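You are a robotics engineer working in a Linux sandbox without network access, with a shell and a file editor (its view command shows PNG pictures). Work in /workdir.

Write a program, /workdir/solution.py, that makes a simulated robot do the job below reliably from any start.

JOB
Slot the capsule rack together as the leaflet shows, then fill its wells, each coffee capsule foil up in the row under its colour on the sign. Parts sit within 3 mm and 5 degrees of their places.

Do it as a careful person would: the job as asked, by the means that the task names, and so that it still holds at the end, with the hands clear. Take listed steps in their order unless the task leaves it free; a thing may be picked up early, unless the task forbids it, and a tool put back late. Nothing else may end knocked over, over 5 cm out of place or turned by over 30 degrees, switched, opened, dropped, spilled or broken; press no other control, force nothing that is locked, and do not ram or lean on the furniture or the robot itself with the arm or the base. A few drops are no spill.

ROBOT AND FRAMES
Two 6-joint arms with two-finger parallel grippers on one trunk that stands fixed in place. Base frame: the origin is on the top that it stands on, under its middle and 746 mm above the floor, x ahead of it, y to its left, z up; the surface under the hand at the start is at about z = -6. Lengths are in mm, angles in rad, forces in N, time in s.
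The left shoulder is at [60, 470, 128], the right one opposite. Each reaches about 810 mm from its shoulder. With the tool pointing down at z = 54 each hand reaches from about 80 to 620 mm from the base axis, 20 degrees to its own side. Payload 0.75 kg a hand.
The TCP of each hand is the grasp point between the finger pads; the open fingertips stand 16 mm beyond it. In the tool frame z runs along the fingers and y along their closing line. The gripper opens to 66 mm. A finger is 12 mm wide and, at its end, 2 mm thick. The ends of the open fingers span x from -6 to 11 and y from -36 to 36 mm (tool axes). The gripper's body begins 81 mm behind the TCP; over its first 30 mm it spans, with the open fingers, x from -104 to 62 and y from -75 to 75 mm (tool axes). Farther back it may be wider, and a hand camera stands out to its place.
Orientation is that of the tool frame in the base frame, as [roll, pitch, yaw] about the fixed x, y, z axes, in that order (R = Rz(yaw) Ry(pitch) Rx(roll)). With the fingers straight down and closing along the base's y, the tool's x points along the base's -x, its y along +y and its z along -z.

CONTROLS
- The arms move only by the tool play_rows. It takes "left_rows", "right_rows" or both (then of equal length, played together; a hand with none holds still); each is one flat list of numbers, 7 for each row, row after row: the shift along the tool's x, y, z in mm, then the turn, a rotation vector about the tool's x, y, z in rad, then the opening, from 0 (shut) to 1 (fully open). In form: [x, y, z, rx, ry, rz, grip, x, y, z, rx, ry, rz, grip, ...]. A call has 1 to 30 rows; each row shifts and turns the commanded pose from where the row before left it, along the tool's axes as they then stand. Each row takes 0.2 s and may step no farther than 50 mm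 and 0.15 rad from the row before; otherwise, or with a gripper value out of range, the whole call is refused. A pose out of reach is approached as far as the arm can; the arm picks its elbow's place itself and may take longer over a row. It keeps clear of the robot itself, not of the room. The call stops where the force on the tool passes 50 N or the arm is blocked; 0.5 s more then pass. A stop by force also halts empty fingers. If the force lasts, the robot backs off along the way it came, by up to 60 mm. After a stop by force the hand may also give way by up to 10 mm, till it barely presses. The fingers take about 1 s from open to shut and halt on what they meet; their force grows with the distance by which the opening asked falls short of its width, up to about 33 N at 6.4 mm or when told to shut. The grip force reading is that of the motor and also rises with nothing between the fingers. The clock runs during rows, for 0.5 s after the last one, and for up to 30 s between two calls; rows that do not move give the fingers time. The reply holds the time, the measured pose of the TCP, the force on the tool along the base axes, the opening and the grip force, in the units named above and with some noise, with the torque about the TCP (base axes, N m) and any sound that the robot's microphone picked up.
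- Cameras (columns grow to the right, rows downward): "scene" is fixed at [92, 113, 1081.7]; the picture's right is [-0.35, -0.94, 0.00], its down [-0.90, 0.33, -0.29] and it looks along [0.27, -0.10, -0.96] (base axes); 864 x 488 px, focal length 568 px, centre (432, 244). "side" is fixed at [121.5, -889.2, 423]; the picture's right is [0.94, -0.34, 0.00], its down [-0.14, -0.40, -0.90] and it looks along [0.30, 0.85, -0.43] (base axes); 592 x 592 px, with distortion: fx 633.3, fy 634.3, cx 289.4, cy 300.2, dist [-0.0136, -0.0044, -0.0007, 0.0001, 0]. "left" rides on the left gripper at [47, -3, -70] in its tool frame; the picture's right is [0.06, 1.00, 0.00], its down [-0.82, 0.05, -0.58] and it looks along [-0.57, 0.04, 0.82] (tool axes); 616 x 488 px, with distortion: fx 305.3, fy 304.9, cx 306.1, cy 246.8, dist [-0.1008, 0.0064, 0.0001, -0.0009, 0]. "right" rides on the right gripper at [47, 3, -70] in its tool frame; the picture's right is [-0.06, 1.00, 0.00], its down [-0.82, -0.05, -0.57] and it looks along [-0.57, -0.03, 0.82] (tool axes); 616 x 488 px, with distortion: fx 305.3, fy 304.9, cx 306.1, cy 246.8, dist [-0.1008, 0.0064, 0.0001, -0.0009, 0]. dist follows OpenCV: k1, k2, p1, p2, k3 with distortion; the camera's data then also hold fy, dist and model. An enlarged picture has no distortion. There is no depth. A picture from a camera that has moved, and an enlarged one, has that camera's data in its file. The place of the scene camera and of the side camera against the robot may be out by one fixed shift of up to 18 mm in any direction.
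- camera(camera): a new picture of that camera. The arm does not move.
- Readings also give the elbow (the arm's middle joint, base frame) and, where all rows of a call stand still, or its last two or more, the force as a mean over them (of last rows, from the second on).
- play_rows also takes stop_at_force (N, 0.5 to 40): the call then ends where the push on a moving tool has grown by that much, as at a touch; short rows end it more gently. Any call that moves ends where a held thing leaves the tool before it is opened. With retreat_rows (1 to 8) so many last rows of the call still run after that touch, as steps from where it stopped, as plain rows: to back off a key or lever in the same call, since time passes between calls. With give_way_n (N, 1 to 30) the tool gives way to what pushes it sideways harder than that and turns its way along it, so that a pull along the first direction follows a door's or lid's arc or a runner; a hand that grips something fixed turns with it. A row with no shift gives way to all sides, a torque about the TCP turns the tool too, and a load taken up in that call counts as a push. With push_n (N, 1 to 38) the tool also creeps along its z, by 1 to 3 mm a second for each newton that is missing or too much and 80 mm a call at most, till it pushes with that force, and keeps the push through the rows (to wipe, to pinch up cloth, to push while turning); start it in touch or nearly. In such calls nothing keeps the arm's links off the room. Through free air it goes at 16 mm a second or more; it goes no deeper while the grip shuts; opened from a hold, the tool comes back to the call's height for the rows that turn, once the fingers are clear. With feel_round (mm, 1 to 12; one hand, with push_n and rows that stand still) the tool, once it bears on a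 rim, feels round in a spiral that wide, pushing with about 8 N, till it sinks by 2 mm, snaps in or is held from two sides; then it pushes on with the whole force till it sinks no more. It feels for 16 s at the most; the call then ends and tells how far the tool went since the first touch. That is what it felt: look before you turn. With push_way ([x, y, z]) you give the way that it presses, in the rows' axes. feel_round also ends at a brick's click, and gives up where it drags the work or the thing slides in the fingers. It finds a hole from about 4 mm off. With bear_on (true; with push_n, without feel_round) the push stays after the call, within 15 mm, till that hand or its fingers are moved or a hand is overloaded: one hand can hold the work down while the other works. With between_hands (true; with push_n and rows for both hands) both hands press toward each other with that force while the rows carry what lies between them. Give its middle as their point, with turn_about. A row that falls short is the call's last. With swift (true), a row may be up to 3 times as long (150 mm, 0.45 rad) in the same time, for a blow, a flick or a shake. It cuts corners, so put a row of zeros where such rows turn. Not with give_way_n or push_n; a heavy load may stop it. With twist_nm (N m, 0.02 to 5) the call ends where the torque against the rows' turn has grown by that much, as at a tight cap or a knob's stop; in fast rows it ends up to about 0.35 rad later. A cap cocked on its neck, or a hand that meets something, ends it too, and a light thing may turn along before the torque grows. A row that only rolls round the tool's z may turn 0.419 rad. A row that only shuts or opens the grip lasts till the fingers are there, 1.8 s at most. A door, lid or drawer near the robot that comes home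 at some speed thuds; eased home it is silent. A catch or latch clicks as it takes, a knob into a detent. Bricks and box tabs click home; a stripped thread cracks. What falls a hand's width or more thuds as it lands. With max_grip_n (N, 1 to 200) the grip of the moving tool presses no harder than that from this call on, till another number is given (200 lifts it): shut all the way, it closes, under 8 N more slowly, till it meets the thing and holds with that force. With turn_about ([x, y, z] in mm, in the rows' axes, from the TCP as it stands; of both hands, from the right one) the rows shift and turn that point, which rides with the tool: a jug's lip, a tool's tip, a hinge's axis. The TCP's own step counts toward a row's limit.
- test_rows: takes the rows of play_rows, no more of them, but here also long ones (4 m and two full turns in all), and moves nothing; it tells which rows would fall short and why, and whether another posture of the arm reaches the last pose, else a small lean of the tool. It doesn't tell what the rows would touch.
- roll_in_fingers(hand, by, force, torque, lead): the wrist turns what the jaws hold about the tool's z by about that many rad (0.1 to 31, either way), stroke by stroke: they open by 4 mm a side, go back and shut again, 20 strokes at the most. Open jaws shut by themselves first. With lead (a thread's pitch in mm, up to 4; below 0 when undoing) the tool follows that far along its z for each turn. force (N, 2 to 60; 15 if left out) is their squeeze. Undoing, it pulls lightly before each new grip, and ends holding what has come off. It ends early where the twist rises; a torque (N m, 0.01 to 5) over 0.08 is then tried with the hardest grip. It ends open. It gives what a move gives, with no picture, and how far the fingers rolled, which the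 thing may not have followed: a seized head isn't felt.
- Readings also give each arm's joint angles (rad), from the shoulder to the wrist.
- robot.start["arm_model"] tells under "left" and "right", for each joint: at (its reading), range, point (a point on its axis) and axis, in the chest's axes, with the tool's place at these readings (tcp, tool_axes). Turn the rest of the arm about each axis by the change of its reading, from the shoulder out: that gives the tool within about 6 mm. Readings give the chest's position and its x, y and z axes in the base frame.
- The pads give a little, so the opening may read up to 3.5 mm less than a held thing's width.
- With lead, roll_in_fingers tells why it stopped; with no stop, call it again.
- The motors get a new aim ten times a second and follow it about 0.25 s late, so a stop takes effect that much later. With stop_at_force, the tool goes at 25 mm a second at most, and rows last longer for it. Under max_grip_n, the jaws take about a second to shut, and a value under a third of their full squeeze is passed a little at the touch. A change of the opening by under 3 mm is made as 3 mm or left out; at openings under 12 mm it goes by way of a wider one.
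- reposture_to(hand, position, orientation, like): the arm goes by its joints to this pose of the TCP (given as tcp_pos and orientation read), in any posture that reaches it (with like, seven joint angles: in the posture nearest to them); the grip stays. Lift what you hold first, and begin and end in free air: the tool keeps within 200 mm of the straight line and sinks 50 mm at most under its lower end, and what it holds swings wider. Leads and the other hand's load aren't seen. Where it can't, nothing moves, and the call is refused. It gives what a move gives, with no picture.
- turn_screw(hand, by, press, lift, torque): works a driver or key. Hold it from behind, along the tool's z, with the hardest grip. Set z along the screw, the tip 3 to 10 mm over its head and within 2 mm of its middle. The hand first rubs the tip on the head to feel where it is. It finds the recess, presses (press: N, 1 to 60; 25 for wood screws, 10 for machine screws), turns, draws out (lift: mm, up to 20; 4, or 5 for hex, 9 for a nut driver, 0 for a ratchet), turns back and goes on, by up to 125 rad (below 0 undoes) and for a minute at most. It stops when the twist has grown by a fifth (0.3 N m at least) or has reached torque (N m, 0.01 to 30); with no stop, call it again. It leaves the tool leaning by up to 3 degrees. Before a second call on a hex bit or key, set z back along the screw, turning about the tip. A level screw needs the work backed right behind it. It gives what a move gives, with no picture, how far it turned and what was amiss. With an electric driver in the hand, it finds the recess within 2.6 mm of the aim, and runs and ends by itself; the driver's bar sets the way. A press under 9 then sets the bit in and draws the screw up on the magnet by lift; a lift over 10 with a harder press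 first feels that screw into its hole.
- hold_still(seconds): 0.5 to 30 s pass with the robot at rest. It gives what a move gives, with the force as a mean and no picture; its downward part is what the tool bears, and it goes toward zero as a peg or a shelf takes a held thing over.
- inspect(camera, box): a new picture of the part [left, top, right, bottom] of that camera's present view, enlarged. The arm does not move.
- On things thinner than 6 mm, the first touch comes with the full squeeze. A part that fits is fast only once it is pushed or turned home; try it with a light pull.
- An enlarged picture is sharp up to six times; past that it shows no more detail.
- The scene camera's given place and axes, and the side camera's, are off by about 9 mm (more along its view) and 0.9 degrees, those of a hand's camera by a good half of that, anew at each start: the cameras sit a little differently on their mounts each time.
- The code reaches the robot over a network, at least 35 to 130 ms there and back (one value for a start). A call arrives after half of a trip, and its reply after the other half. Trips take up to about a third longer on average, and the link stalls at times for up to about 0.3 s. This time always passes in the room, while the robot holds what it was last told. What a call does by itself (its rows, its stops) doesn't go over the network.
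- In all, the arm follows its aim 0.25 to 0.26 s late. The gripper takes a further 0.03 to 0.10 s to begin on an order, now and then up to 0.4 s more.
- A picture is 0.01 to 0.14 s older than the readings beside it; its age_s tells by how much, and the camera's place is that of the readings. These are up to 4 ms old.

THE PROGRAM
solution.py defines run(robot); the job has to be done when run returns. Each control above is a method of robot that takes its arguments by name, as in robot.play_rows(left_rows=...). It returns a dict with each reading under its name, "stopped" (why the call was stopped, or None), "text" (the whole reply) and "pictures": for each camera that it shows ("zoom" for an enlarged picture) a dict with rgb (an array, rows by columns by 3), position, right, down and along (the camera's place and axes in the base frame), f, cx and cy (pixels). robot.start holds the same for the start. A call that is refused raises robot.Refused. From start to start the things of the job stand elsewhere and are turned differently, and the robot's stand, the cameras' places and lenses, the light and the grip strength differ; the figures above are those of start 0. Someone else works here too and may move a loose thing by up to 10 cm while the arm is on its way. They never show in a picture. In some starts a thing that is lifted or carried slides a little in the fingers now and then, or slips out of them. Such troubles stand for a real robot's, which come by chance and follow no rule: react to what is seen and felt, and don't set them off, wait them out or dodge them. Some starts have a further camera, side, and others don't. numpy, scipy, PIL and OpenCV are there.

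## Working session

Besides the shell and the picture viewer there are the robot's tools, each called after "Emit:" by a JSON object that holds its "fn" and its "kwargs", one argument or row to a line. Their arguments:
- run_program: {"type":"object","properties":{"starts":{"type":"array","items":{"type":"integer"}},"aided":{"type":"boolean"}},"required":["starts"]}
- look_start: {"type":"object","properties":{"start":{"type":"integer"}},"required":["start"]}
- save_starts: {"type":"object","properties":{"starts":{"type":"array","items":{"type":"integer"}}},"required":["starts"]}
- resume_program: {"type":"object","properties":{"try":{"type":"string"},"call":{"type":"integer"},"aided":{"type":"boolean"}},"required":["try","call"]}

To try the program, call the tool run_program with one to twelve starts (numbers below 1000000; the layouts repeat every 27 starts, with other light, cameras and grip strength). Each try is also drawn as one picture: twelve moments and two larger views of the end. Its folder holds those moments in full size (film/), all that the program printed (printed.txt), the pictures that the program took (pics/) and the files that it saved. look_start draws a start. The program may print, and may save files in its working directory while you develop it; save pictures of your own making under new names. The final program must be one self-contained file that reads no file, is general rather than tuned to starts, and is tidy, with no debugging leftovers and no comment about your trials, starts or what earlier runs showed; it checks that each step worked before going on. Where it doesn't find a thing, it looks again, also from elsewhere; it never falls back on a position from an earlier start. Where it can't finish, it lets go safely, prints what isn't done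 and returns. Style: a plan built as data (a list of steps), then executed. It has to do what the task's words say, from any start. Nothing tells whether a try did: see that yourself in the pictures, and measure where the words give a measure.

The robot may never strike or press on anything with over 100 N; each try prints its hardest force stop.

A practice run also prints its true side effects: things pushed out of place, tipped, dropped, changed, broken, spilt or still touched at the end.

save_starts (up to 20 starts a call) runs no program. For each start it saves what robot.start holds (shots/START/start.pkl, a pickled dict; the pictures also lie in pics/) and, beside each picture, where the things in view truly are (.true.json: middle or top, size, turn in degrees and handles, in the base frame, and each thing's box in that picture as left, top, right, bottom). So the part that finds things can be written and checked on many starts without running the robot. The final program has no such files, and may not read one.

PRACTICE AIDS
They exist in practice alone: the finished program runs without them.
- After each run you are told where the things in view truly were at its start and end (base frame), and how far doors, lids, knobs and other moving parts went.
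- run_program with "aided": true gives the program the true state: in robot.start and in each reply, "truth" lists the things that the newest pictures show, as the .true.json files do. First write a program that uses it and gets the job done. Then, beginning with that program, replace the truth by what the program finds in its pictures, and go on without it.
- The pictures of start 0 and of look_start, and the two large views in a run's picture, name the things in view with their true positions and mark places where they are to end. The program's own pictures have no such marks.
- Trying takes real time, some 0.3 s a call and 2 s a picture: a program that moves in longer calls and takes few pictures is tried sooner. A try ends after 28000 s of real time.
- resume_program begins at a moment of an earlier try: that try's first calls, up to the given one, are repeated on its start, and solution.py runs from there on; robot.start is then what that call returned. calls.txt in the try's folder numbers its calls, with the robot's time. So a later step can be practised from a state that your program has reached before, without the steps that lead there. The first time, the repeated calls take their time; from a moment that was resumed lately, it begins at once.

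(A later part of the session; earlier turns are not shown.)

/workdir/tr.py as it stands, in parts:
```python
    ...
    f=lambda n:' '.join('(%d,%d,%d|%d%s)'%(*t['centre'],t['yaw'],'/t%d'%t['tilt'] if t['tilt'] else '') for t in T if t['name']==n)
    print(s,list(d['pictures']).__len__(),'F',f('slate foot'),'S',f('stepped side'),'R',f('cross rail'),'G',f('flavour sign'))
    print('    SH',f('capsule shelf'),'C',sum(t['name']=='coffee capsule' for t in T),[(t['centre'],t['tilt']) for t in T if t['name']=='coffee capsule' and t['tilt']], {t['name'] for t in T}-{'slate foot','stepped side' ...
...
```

View /workdir/v/a.png

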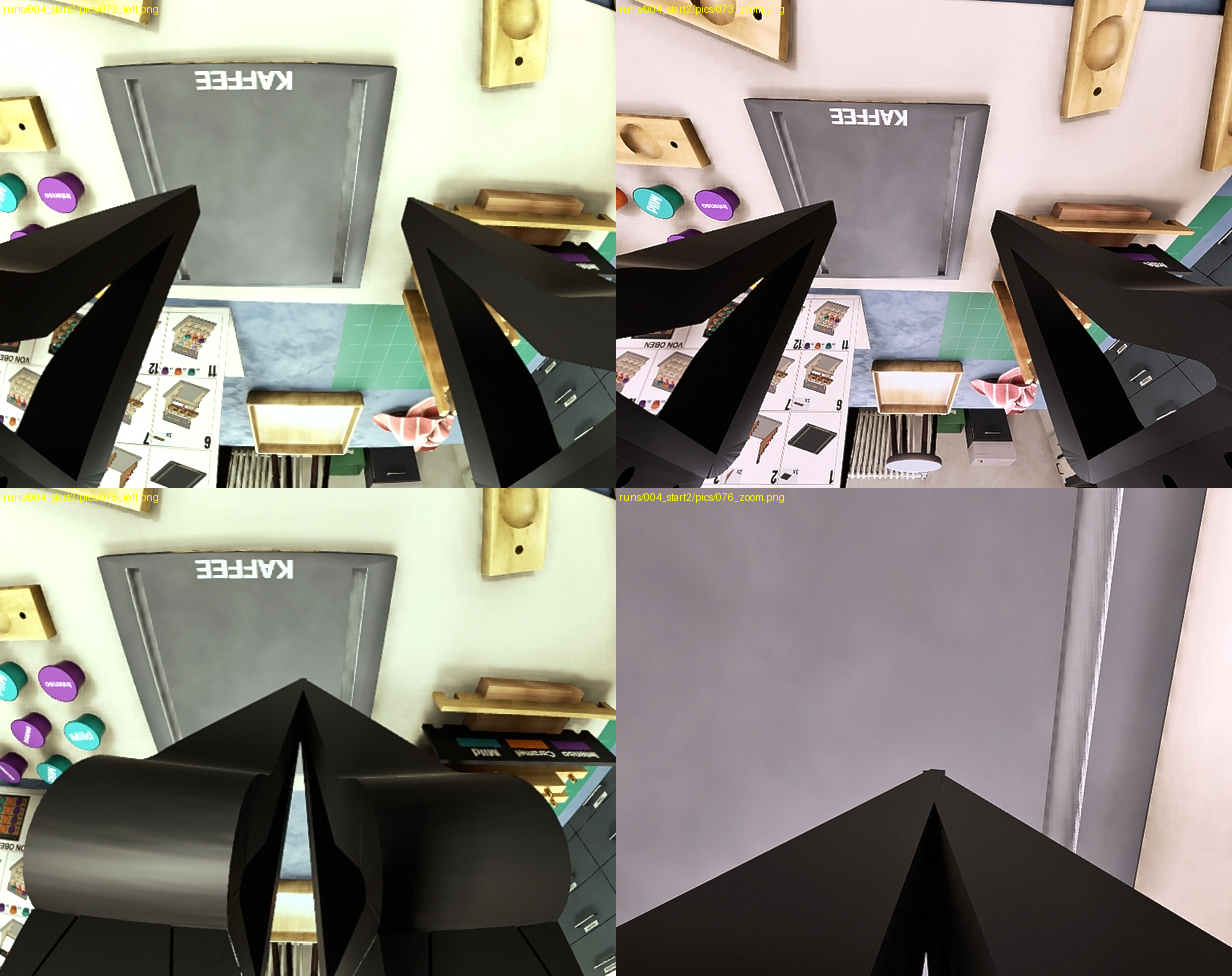

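View /workdir/runs/003_start2/pics/007_zoom.png

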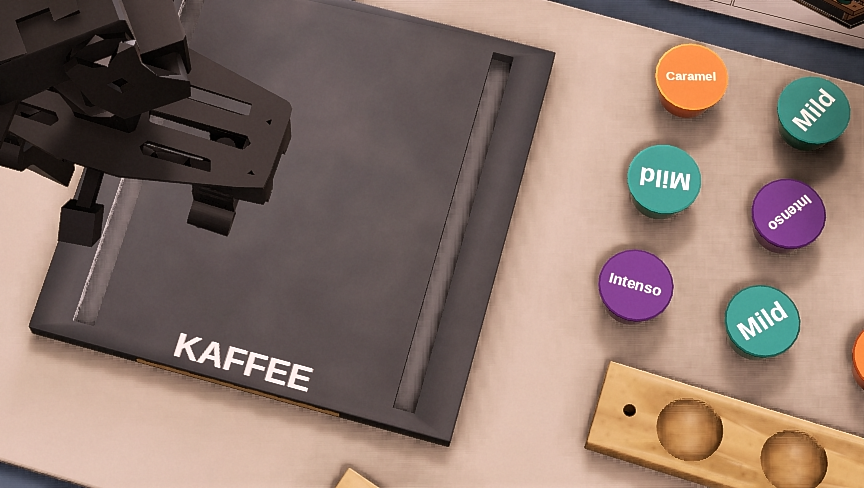

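```bash
cd /workdir; python3 - <<'E'
import pickle,numpy as np
np.set_printoptions(precision=2,suppress=True)
for s in list(range(0,14))+list(range(27,40)):
    d=pickle.load(open(f'shots/{s}/start.pkl','rb')); P=d['pictures']
    print(s,P['scene']['position'].round(),P['scene']['f'],'dist' in P['scene'],'|',*( (P['side']['position'].round(),P['side']['f'],P['side']['rgb'].shape[:2]) if 'side' in P else ('none',)),'|',P['left']['f'],P['left']['rgb'].shape[:2],np.round(d['left_tcp_pos']),np.round(d['right_tcp_pos']))
E
mkdir -p src; cat > src/kin.py <<'E'
import numpy as np
from scipy.spatial.transform import Rotation as Rot

def rx(a):
    c, s = np.cos(a), np.sin(a)
    return np.array([[1, 0, 0], [0, c, -s], [0, s, c]])
def ry(a):
    c, s = np.cos(a), np.sin(a)
    return np.array([[c, 0, s], [0, 1, 0], [-s, 0, c]])
def rz(a):
    c, s = np.cos(a), np.sin(a)
    return np.array([[c, -s, 0], [s, c, 0], [0, 0, 1]])
def pose(p=(0,0,0), R=None):
    T = np.eye(4); T[:3, 3] = p
    if R is not None: T[:3, :3] = R
    return T
def inv(T):
    return pose(-T[:3, :3].T @ T[:3, 3], T[:3, :3].T)
def rotvec(R): return Rot.from_matrix(R).as_rotvec()
def rotm(v): return Rot.from_rotvec(v).as_matrix()
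def xf(T,P): return np.asarray(P)@T[:3,:3].T+T[:3,3]
def wrap(a): return (a+np.pi)%(2*np.pi)-np.pi
SH={'left':np.array([60,470,128.]),'right':np.array([60,-470,128.])}
SG={'left':np.array([-1,1,1,-1,1,-1.]),'right':np.ones(6)}
LO=np.array([-3.054,-1.815,0.035,-3.054,-1.8326,-3.054]);HI=np.array([3.054,1.2217,3.1067,3.054,2.199,3.054])
LT=199.8
def joints(r,h):
    return np.delete(np.array(r[h+'_joint angles']),2)*SG[h]
def read(r,h):
    return pose(r[h+'_tcp_pos'],Rot.from_euler('xyz',r[h+'_orientation']).as_matrix())
def chain(h,q):
    R0=rz(q[0]);R1=R0@ry(q[1]);R2=R1@ry(q[2]);R3=R2@rz(q[3]);R4=R3@ry(q[4]);R5=R4@rz(q[5])
    s=SH[h];e=s+R1@[60,0,300];w=e+R2[:,2]*300;t=w+R4[:,2]*LT
    return pose(t,R5),np.array([s,s,e,w,w,w]),np.array([R0[:,2],R0[:,1],R0[:,1],R2[:,2],R3[:,1],R4[:,2]])
def fk(h,q): return chain(h,q)[0]
def jac(h,q):
    T,P,A=chain(h,q)
    return np.vstack([np.cross(A,T[:3,3]-P).T,A.T])
L1=np.hypot(60,300);B1=np.arctan2(60,300)
def ik(h,T):
    w=T[:3,3]-LT*T[:3,2]-SH[h]
    r=np.hypot(w[0],w[1]);d=np.hypot(r,w[2])
    c=(d*d-L1*L1-300**2)/(600*L1)
    if abs(c)>1: return None
    b=np.arccos(c)
    q0=np.arctan2(w[1],w[0]);q1=np.arctan2(r,w[2])-np.arctan2(300*np.sin(b),L1+300*c)-B1;q2=b+B1
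    M=(rz(q0)@ry(q1+q2)).T@T[:3,:3]
    q=np.array([q0,q1,q2,np.arctan2(M[1,2],M[0,2]),np.arccos(np.clip(M[2,2],-1,1)),np.arctan2(M[2,1],-M[2,0])])
    return q if np.all(q>=LO) and np.all(q<=HI) else None
def campose(p):
    R=np.column_stack([p['right'],p['down'],p['along']]);u,_,v=np.linalg.svd(R)
    return pose(p['position'],u@v)
E
python3 - <<'E'
import sys;sys.path.insert(0,'/workdir/src')
from kin import *
import pickle
np.set_printoptions(precision=3,suppress=True)
for s in [0,1,2,27]:
  d=pickle.load(open(f'/workdir/shots/{s}/start.pkl','rb'))
  for h in SH:
    T=read(d,h);print(ik(h,T)-joints(d,h),(inv(T)@campose(d['pictures'][h]))[:3,3],rotvec((inv(T)@campose(d['pictures'][h]))[:3,:3]))
E
```

```text
0 [  92.  113. 1082.] 568.4 False | [ 122. -889.  423.] 633.3 (592, 592) | 305.3 (488, 616) [345.  84. 215.] [ 313. -278.  311.]
1 [ 597.  -64. 1057.] 468.3 False | [ 127. -840.  364.] 572.0 (592, 592) | 305.3 (488, 616) [334. 119. 216.] [ 308. -177.  270.]
2 [  53. -100. 1052.] 670.4 False | [  50. -848.  352.] 635.4 (592, 592) | 305.3 (488, 616) [340.  99. 212.] [ 378. -309.  234.]
3 [  66.  275. 1042.] 490.8 False | [-273.  638.  551.] 501.6 (592, 592) | 305.3 (488, 616) [345.  82. 246.] [ 337. -248.  244.]
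4 [ 154.  251. 1036.] 530.8 False | [-738. 1215.  577.] 791.6 (592, 592) | 305.3 (488, 616) [346.  74. 213.] [ 296. -194.  260.]
5 [ 813.  -33. 1387.] 670.4 False | [ 246. -892.  381.] 552.9 (592, 592) | 305.3 (488, 616) [348.  67. 216.] [ 382. -257.  218.]
6 [ 128.   86. 1077.] 670.4 False | [-201. 1528.  719.] 791.6 (592, 592) | 305.3 (488, 616) [342.  93. 212.] [ 364. -206.  213.]
7 [ 622.   -4. 1422.] 670.4 False | [ -135. -1084.   646.] 791.6 (592, 592) | 305.3 (488, 616) [342.  93. 214.] [ 365. -204.  215.]
8 [ 701. -222. 1345.] 657.2 False | [  88. -746.  416.] 698.8 (592, 592) | 305.3 (488, 616) [334. 119. 243.] [ 316. -161.  215.]
9 [  60. -144. 1402.] 670.4 False | [-25. 859. 434.] 686.5 (592, 592) | 305.3 (488, 616) [315. 163. 233.] [ 334. -117.  211.]
10 [ 595.  -15. 1087.] 650.9 False | [   -1. -1241.   542.] 791.6 (592, 592) | 305.3 (488, 616) [346.  75. 212.] [ 281. -216.  304.]
11 [  18. -313. 1419.] 670.4 False | [-200. -740.  541.] 509.5 (592, 592) | 305.3 (488, 616) [347.  72. 218.] [ 310. -171.  266.]
12 [ 720.   51. 1050.] 670.4 False | [ 138. -894.  317.] 723.9 (592, 592) | 305.3 (488, 616) [328. 134. 219.] [ 300. -189.  289.]
13 [ 102.   78. 1075.] 549.1 False | [-264.  589.  476.] 530.1 (592, 592) | 305.3 (488, 616) [346.  80. 218.] [ 358. -314.  286.]
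27 [ -43.  343. 1364.] 670.4 False | [   39. -1227.   470.] 791.6 (592, 592) | 305.3 (488, 616) [351.  49. 214.] [ 348. -231.  216.]
28 [ 670.  118. 1033.] 593.9 False | [  -52. -1153.   393.] 773.8 (592, 592) | 305.3 (488, 616) [334. 121. 216.] [ 354. -223.  216.]
29 [ 598.   40. 1431.] 670.4 False | [ 257. -886.  375.] 627.6 (592, 592) | 305.3 (488, 616) [346.  76. 211.] [ 310. -173.  239.]
30 [ 105.  184. 1077.] 504.7 False | [ 27. 858. 389.] 558.1 (592, 592) | 305.3 (488, 616) [287.  42. 263.] [ 362. -209.  212.]
31 [ 119.  245. 1028.] 540.7 False | [ -431. -1254.   810.] 791.6 (592, 592) | 305.3 (488, 616) [334. 119. 214.] [ 366. -202.  216.]
32 [ -39.  300. 1380.] 670.4 False | [ 109. -836.  488.] 642.8 (592, 592) | 305.3 (488, 616) [353.  30. 215.] [ 330. -258.  284.]
33 [ 141.  125. 1077.] 670.4 False | [ -559. -1284.   644.] 791.6 (592, 592) | 305.3 (488, 616) [335. 117. 240.] [ 343. -240.  214.]
34 [  11.  202. 1026.] 670.4 False | [   14. -1138.   616.] 791.6 (592, 592) | 305.3 (488, 616) [340. 100. 214.] [ 283. -214.  288.]
35 [ 392.  164. 1084.] 412.7 False | [ 59. 897. 478.] 679.7 (592, 592) | 305.3 (488, 616) [322. 148. 216.] [ 309. -173.  258.]
36 [ 194. -140. 1068.] 542.6 False | [ 60. 922. 344.] 664.1 (592, 592) | 305.3 (488, 616) [336. 114. 211.] [ 323. -146.  248.]
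37 [ 122.  185. 1071.] 620.0 False | [ -16. -862.  496.] 636.7 (592, 592) | 305.3 (488, 616) [290.  25. 261.] [ 398. -296.  214.]
38 [ 190. -140. 1122.] 589.2 False | [  38. -904.  409.] 531.6 (592, 592) | 305.3 (488, 616) [349.  60. 218.] [ 369. -196.  219.]
39 [ 501. -121. 1458.] 635.4 False | [-775. 1726.  877.] 791.6 (592, 592) | 305.3 (488, 616) [325. 142. 219.] [ 319. -156.  274.]
[-0.001 -0.002  0.     0.001 -0.     0.001] [ 48.184  -2.524 -70.595] [-0.492 -0.461  1.458]
[ 0.001 -0.001  0.004 -0.002 -0.001 -0.   ] [ 46.889   3.288 -69.9  ] [-0.471 -0.497  1.576]
[ 0.001 -0.003  0.003 -0.    -0.001 -0.001] [ 48.102  -2.816 -70.792] [-0.489 -0.463  1.459]
[-0.    -0.002 -0.     0.     0.    -0.   ] [ 46.982   3.237 -69.611] [-0.468 -0.5    1.575]
[ 0.001 -0.001  0.002 -0.    -0.    -0.   ] [ 48.431  -2.459 -70.5  ] [-0.491 -0.461  1.458]
[-0.001 -0.003  0.003  0.    -0.001  0.002] [ 46.63    3.414 -69.607] [-0.468 -0.498  1.573]
[ 0.001  0.001 -0.004  0.001  0.003 -0.001] [ 48.391  -2.486 -70.7  ] [-0.489 -0.462  1.458]
[ 0.    -0.003  0.003 -0.001 -0.     0.003] [ 46.899   3.22  -69.696] [-0.468 -0.498  1.573]
```

```bash
cd /workdir; cat > src/dev.py <<'E'
from kin import *
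import pickle,time
MOUNT={'left':pose([47,-3,-70],rotm([-0.495,-0.465,1.458])),'right':pose([47,3,-70],rotm([-0.468,-0.498,1.574]))}
DOWN=ry(np.pi)
class Arm:
    def __init__(s,robot,h):
        s.robot=robot;s.h=h;s.r=robot.start;s.cmd=read(s.r,h);s.g=1.0;s.log=[]
    def rep(s,T):
        s.r=s.robot.reposture_to(hand=s.h,position=T[:3,3].tolist(),orientation=Rot.from_matrix(T[:3,:3]).as_euler('xyz').tolist());s.cmd=T.copy();s.rec('rep')
    def rec(s,tag):
        s.log.append((tag,s.cmd.copy(),{k:v for k,v in s.r.items() if k!='pictures'}))
    def play(s,Ts,**k):
        for i in range(0,len(Ts),30):
            rows=[];c=s.cmd
            for T in Ts[i:i+30]:
                D=inv(c)@T;rows+=[*D[:3,3],*rotvec(D[:3,:3]),s.g];c=T
            s.r=s.robot.play_rows(**{s.h+'_rows':[float(x) for x in rows]},**k);s.cmd=c.copy();s.rec('play')
            if s.r['stopped']: print('STOP',s.r['stopped']);return False
        return True
    def line(s,T,step=35,rs=0.12,hold=0,**k):
        A=s.cmd;v=rotvec(A[:3,:3].T@T[:3,:3]);d=T[:3,3]-A[:3,3]
        n=max(1,int(np.ceil(max(np.linalg.norm(d)/step,np.linalg.norm(v)/rs))))
        return s.play([pose(A[:3,3]+d*t,A[:3,:3]@rotm(v*t)) for t in np.arange(1,n+1)/n]+[T]*hold,**k)
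    def movej(s,q,hold=1):
        q0=ik(s.h,s.cmd)
        for n in range(1,100):
            Ts=[s.cmd]+[fk(s.h,q0+(q-q0)*t) for t in np.arange(1,n+1)/n]
            if all(np.linalg.norm((inv(a)@b)[:3,3])<45 and np.linalg.norm(rotvec((inv(a)@b)[:3,:3]))<0.14 for a,b in zip(Ts,Ts[1:])):break
        return s.play(Ts[1:]+Ts[-1:]*hold)
    @property
    def T(s): return read(s.r,s.h)
def viewpose(h,c,t,roll,up=0.33):
    z=np.array(t,float)-c;z/=np.linalg.norm(z)
    x=np.cross([1,0,0.01],z);x/=np.linalg.norm(x)
    R=np.column_stack([x,np.cross(z,x),z])@rz(roll)@rx(-up)
    return pose(c,R)@inv(MOUNT[h])
HULL=np.array([[x,y,z] for x in(-104,75) for y in(-75,75) for z in(-70,-130)]+[[0,40,16],[0,-40,16]])
def findview(h,c,t,zmin,qn=None):
    best=None
    for roll in np.arange(0,6.28,0.2):
        T=viewpose(h,np.array(c,float),t,roll);q=ik(h,T)
        if q is None or q[2]<0.45 or q[4]<0.3 or np.any(q<LO+0.08) or np.any(q>HI-0.08) or xf(T,HULL)[:,2].min()<zmin: continue
        cost=abs(q[3])+0.2*abs(q[5]-(0 if qn is None else qn))
        if best is None or cost<best[0]:best=(cost,q)
    return None if best is None else best[1]
E
cat > solution.py <<'E'
import sys;sys.path.insert(0,'/workdir/src')
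from dev import *
def run(robot):
    A={h:Arm(robot,h) for h in SH};D=[]
    F=np.array([t['centre'] for t in robot.start['truth'] if t['name']=='slate foot'][0])
    S=np.array([t['centre'] for t in robot.start['truth'] if t['name']=='stepped side'][0])
    def snap(h,tag,cam=None,box=None):
        cam=cam or h
        p=robot.inspect(camera=cam,box=box)['pictures']['zoom'] if box else robot.camera(camera=cam)['pictures'][cam]
        D.append(dict(h=h,tag=tag,cam=cam,p=p,r=A[h].log[-1][2],cmd=A[h].cmd.copy()))
    park=np.array([0,-0.7,1.75,0,1.9,0.])
    for h,a in A.items():
        a.rep(pose(a.T[:3,3]+[-40,0,60],DOWN));a.movej(park+[0.5*(1 if h=='left' else -1),0,0,0,0,0])
    snap('left','scene','scene')
    rng=np.random.default_rng(0)
    for h,a in A.items():
        n=0
        a.movej(park)
        while n<26:
            c=F+rng.uniform([-250,-250,180],[100,250,400])
            T=viewpose(h,c,F,rng.uniform(0,6.28),0.3);q=ik(h,T)
            if q is None or q[2]<0.4 or q[4]<0.3 or np.any(q<LO+0.1) or np.any(q>HI-0.1): continue
            H=xf(T,HULL)
            if H[:,2].min()<(215 if h=='left' and H[:,1].max()>190 else 120) or H[:,0].max()>560: continue
            q0=ik(h,a.cmd)
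            if any(((H:=xf(fk(h,q0+(q-q0)*t),HULL))[:,2].min()<(205 if h=='left' and H[:,1].max()>190 and H[:,0].max()>420 else 80)) or H[:,0].max()>600 for t in np.linspace(0,1,15)): continue
            a.movej(q,2);snap(h,'foot',box=[40,0,576,425]);n+=1
        a.movej(park)
        if h=='left':
            for c in [[-200,0,260],[-200,150,260],[-200,-150,260],[-80,0,290],[-80,150,290],[-80,-150,290],[60,0,280],[100,60,250],[130,0,230],[60,-100,250],[0,200,240],[-20,-200,240]]:
                q=findview(h,S+c,S+[-25,0,10],215)
                print(c,q)
                if q is None: continue
                a.movej(q,2);snap(h,'holder',box=[100,0,516,330]);snap(h,'holder',box=[150,40,350,200]);snap(h,'holder',box=[280,40,480,200])
            a.movej(park)
    pickle.dump((D,{h:a.log for h,a in A.items()},robot.start),open('data.pkl','wb'))
E
```

```text
(no output)
```

Emit:
{"fn": "run_program", "kwargs": {
  "starts": [3,16],
  "aided": true
}}

```text
start 3: the program ran to its end; ended at 279 s after 151 calls; force stops 0; side effects: none; picture: runs/005_start3/film.png
truly, at the start (base frame, mm): slate foot middle [332.0, 24.0, 7.0], turned -90.0 degrees; stepped side middle [503.0, 333.0, 88.0], turned -90.0 degrees; stepped side middle [457.0, 333.0, 88.0], turned -90.0 degrees; cross rail middle [371.0, 334.0, 23.0], turned -90.0 degrees; flavour sign middle [413.0, 333.0, 39.0], turned -90.0 degrees; capsule shelf middle [297.0, 334.0, 8.0], turned -89.0 degrees; coffee capsule middle [363.0, -171.0, 12.0], turned -90.0 degrees; coffee capsule middle [363.0, -319.0, 12.0], turned 4.0 degrees; coffee capsule middle [363.0, -245.0, 12.0], turned -43.0 degrees; capsule shelf middle [92.0, 235.0, 4.0], turned -55.0 degrees; coffee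 capsule middle [431.0, -246.0, 12.0], turned 145.0 degrees; coffee capsule middle [499.0, -172.0, 12.0], turned -74.0 degrees; coffee capsule middle [431.0, -172.0, 12.0], turned 98.0 degrees; capsule shelf middle [291.0, -281.0, 8.0], turned -91.0 degrees; coffee capsule middle [431.0, -394.0, 12.0], turned -121.0 degrees; coffee capsule middle [312.0, -451.0, 8.0], turned 109.0 degrees
truly, at the end (base frame, mm): slate foot middle [332.0, 24.0, 7.0], turned -90.0 degrees; stepped side middle [503.0, 333.0, 88.0], turned -90.0 degrees; stepped side middle [457.0, 333.0, 88.0], turned -90.0 degrees; cross rail middle [371.0, 334.0, 23.0], turned -90.0 degrees; flavour sign middle [413.0, 333.0, 39.0], turned -90.0 degrees; capsule shelf middle [297.0, 334.0, 8.0], turned -89.0 degrees; coffee capsule middle [363.0, -171.0, 12.0], turned -90.0 degrees; coffee capsule middle [363.0, -319.0, 12.0], turned 4.0 degrees; coffee capsule middle [363.0, -245.0, 12.0], turned -43.0 degrees; capsule shelf middle [92.0, 235.0, 4.0], turned -55.0 degrees; coffee capsule middle [431.0, -246.0, 12.0], turned 145.0 degrees; coffee capsule middle [499.0, -172.0, 12.0], turned -74.0 degrees; coffee capsule middle [431.0, -172.0, 12.0], turned 98.0 degrees; capsule shelf middle [291.0, -281.0, 8.0], turned -91.0 degrees; coffee capsule middle [431.0, -394.0, 12.0], turned -121.0 degrees; coffee capsule middle [312.0, -451.0, 8.0], turned 109.0 degrees
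[-200, 0, 260] [-0.39202035 -0.32076195  1.72757139  0.0091702   1.35740438 -0.77383861]
[-200, 150, 260] [-0.04906771 -0.56755158  1.94566929 -0.16239311  1.22599788  1.40366881]
[-200, -150, 260] [-0.94112042  0.28921421  1.04213138  0.5643089   2.01520938 -0.69747142]
[-80, 0, 290] [-0.34912178  0.40657623  0.74294592  0.02567444  2.09443302 -0.0822812 ]
[-80, 150, 290] [ 0.01886111  0.14991009  1.08782415 -0.26329315  1.8848228   0.97603082]
[-80, -150, 290] [-0.65119975  0.39866361  0.71322932  0.27380296  2.02296416 -1.89763101]
[60, 0, 280] None
[100, 60, 250] None
[130, 0, 230] None
[60, -100, 250] None
[0, 200, 240] [ 0.15731723  0.45727956  0.79801731 -0.45240495  2.04765814  1.50404942]
[-20, -200, 240] None

start 16: the program ran to its end; ended at 308 s after 160 calls; force stops 0; side effects: none; picture: runs/005_start16/film.png
truly, at the start (base frame, mm): slate foot middle [342.0, 106.0, 6.0], turned 3.0 degrees; stepped side middle [497.0, 367.0, 87.0], turned -91.0 degrees; stepped side middle [451.0, 367.0, 87.0], turned -91.0 degrees; cross rail middle [365.0, 369.0, 22.0], turned -91.0 degrees; flavour sign middle [407.0, 368.0, 38.0], turned -91.0 degrees; capsule shelf middle [291.0, 370.0, 7.0], turned -89.0 degrees; coffee capsule middle [349.0, -136.0, 11.0], turned -91.0 degrees; coffee capsule middle [347.0, -284.0, 11.0], turned 3.0 degrees; coffee capsule middle [190.0, -66.0, 11.0], turned 148.0 degrees; capsule shelf middle [129.0, 316.0, 6.0], turned -179.0 degrees; coffee capsule middle [416.0, -211.0, 11.0], turned 144.0 degrees; coffee capsule middle [485.0, -138.0, 11.0], turned -75.0 degrees; coffee capsule middle [417.0, -137.0, 11.0], turned 97.0 degrees; capsule shelf middle [276.0, -245.0, 7.0], turned -92.0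 degrees; coffee capsule middle [414.0, -359.0, 11.0], turned -122.0 degrees; coffee capsule middle [346.0, -358.0, 11.0], turned 50.0 degrees
truly, at the end (base frame, mm): slate foot middle [342.0, 106.0, 6.0], turned 3.0 degrees; stepped side middle [497.0, 367.0, 87.0], turned -91.0 degrees; stepped side middle [451.0, 367.0, 87.0], turned -91.0 degrees; cross rail middle [365.0, 369.0, 22.0], turned -91.0 degrees; flavour sign middle [407.0, 368.0, 38.0], turned -91.0 degrees; capsule shelf middle [291.0, 370.0, 7.0], turned -89.0 degrees; coffee capsule middle [349.0, -136.0, 11.0], turned -91.0 degrees; coffee capsule middle [347.0, -284.0, 11.0], turned 3.0 degrees; coffee capsule middle [190.0, -66.0, 11.0], turned 148.0 degrees; capsule shelf middle [129.0, 316.0, 6.0], turned -179.0 degrees; coffee capsule middle [416.0, -211.0, 11.0], turned 144.0 degrees; coffee capsule middle [485.0, -138.0, 11.0], turned -75.0 degrees; coffee capsule middle [417.0, -137.0, 11.0], turned 97.0 degrees; capsule shelf middle [276.0, -245.0, 7.0], turned -92.0 degrees; coffee capsule middle [414.0, -359.0, 11.0], turned -122.0 degrees; coffee capsule middle [346.0, -358.0, 11.0], turned 50.0 degrees
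[-200, 0, 260] [-0.3240594  -0.34351019  1.73858519  0.02858808  1.40489563 -0.52184325]
[-200, 150, 260] [ 0.18392456 -0.48049278  1.85234264 -0.30228437  1.39358094  1.25785997]
[-200, -150, 260] [-0.90353498  0.16617934  1.22147152  0.55694206  1.94798605 -0.69617016]
[-80, 0, 290] [-0.2797472   0.31963079  0.88453843  0.03278777  2.03793395 -0.01131228]
[-80, 150, 290] [ 0.10784392  0.13344414  1.11371202 -0.26418512  1.89769892  1.06429503]
[-80, -150, 290] [-0.58173721  0.3465463   0.79695391  0.25296365  2.03083683 -1.65484997]
[60, 0, 280] [-0.24822018  0.52113575  0.56783901  0.03963029  2.0814001   2.83750991]
[100, 60, 250] None
[130, 0, 230] None
[60, -100, 250] None
[0, 200, 240] [ 0.23049599  0.4591454   0.79843676 -0.44095113  2.07567301  1.57633588]
[-20, -200, 240] [-0.7355471   0.55535769  0.67345587  0.55228235  2.05722408 -2.67584292]
```

```bash
cd /workdir; ls runs; df -h . | tail -1
```

```text
003_start2
004_start2
005_start16
005_start3
/dev/vda        252G  1.9G   80G   3% /
```

```bash
cd /workdir; cat > src/viz.py <<'E'
import numpy as np,cv2
from PIL import Image
def grid(ims,out,cols=3,scale=1,labels=None):
    ims=[cv2.resize(np.ascontiguousarray(i),None,fx=scale,fy=scale,interpolation=cv2.INTER_AREA if scale<1 else cv2.INTER_CUBIC) for i in ims]
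    h=max(i.shape[0] for i in ims);w=max(i.shape[1] for i in ims)
    M=np.zeros((h*((len(ims)+cols-1)//cols),w*cols,3),np.uint8)
    for k,i in enumerate(ims):
        if i.ndim==2:i=np.dstack([i]*3)
        cv2.putText(i,str(k if labels is None else labels[k]),(3,14),0,0.5,(255,0,0),2)
        M[k//cols*h:k//cols*h+i.shape[0],k%cols*w:k%cols*w+i.shape[1]]=i
    Image.fromarray(M).save(out)
E
python3 - <<'E'
import sys;sys.path.insert(0,'/workdir/src')
import pickle;from viz import *
D=pickle.load(open('runs/005_start16/data.pkl','rb'))[0]
I=[i for i,d in enumerate(D) if d['tag']=='holder'][::3]
grid([D[i]['p']['rgb'] for i in I],'v/a.png',3,1,I)
E
```

```text
(no output)
```

View /workdir/v/a.png

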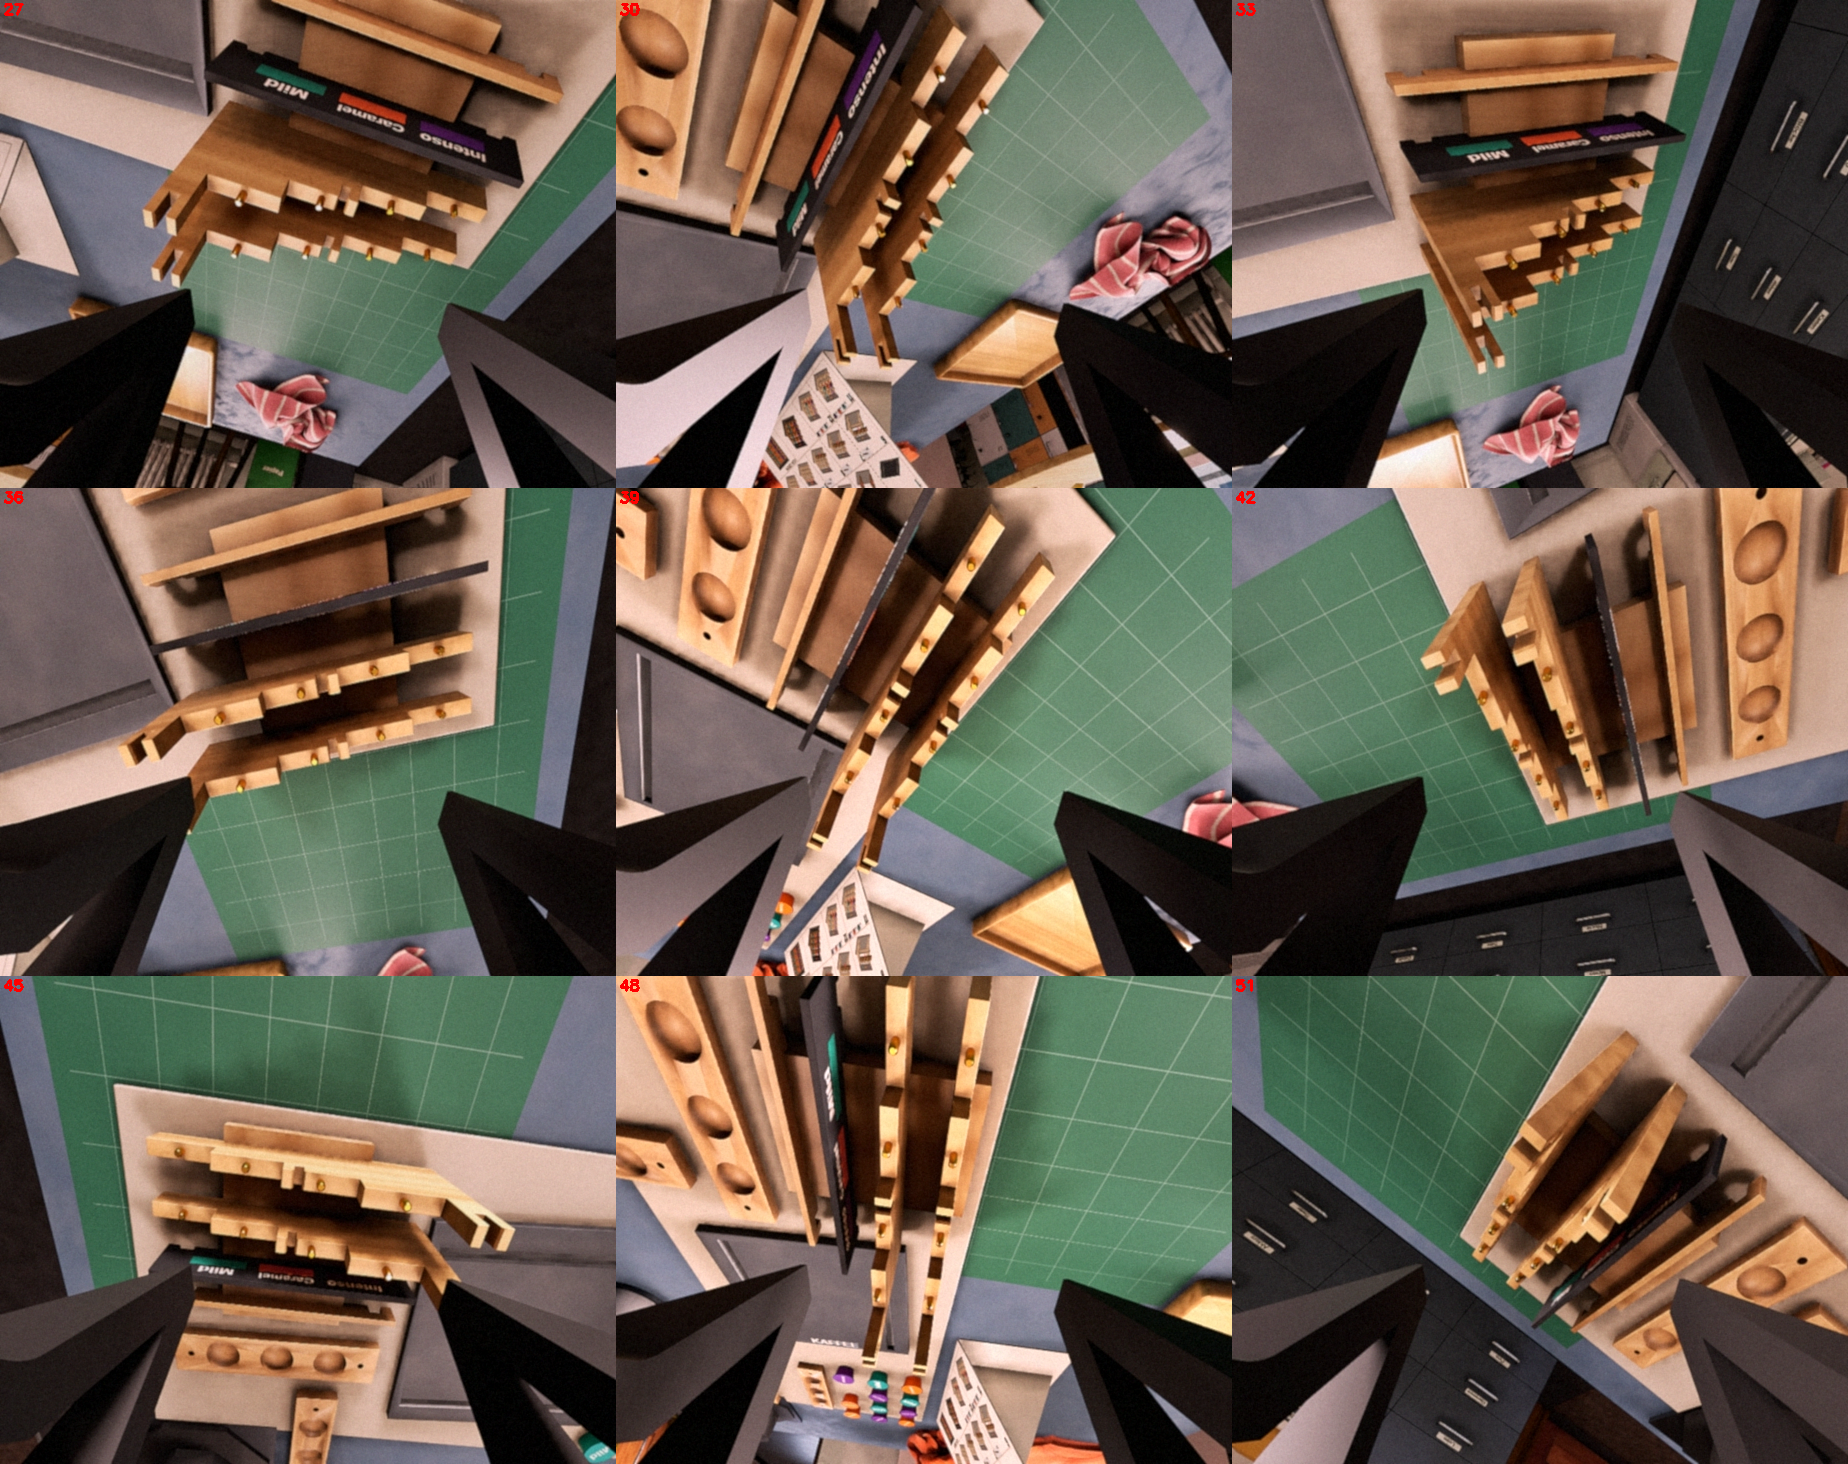

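```bash
cd /workdir; cat > src/fit0.py <<'E'
from kin import *
import cv2
from scipy.optimize import least_squares
def proj(p,P): return np.stack([P[...,0]/P[...,2]*p['f']+p['cx'],P[...,1]/P[...,2]*p['f']+p['cy']],-1)
def exp6(v): return pose(v[:3],rotm(v[3:]))
def log6(T): return np.r_[T[:3,3],rotvec(T[:3,:3])]
def loop(P): return [(P[i],P[(i+1)%len(P)]) for i in range(len(P))]
def foot_edges(g):
    gx,gw,y0,y1=g
    E=loop([[-125,-125,7],[125,-125,7],[125,125,7],[-125,125,7]])
    for s in(-1,1):E+=loop([[s*gx-gw/2,y0,7],[s*gx+gw/2,y0,7],[s*gx+gw/2,y1,7],[s*gx-gw/2,y1,7]])
    return np.array(E,float)
def draw(p,T,E,img=None,col=(0,255,0),k=1):
    if img is None: img=cv2.resize(p['rgb'],None,fx=k,fy=k,interpolation=cv2.INTER_CUBIC)
    for a,b in (proj(p,xf(T,E))*k-0.5)*16:
        if max(abs(a).max(),abs(b).max())<1e6: cv2.line(img,tuple(a.astype(int)),tuple(b.astype(int)),col,1,cv2.LINE_AA,4)
    return img
E
python3 - <<'E'
import sys;sys.path.insert(0,'/workdir/src')
import pickle;from viz import *;from fit0 import *
D,L,S=pickle.load(open('runs/005_start16/data.pkl','rb'))
t=S['truth'][0];F=pose(t['centre'],rz(np.radians(t['yaw'])))
I=[i for i,d in enumerate(D) if d['tag']=='foot'][::6]
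grid([draw(D[i]['p'],inv(campose(D[i]['p']))@F,foot_edges([95,14,-115,115])) for i in I],'v/a.png',3,.8,I)
E
```

```text
(no output)
```

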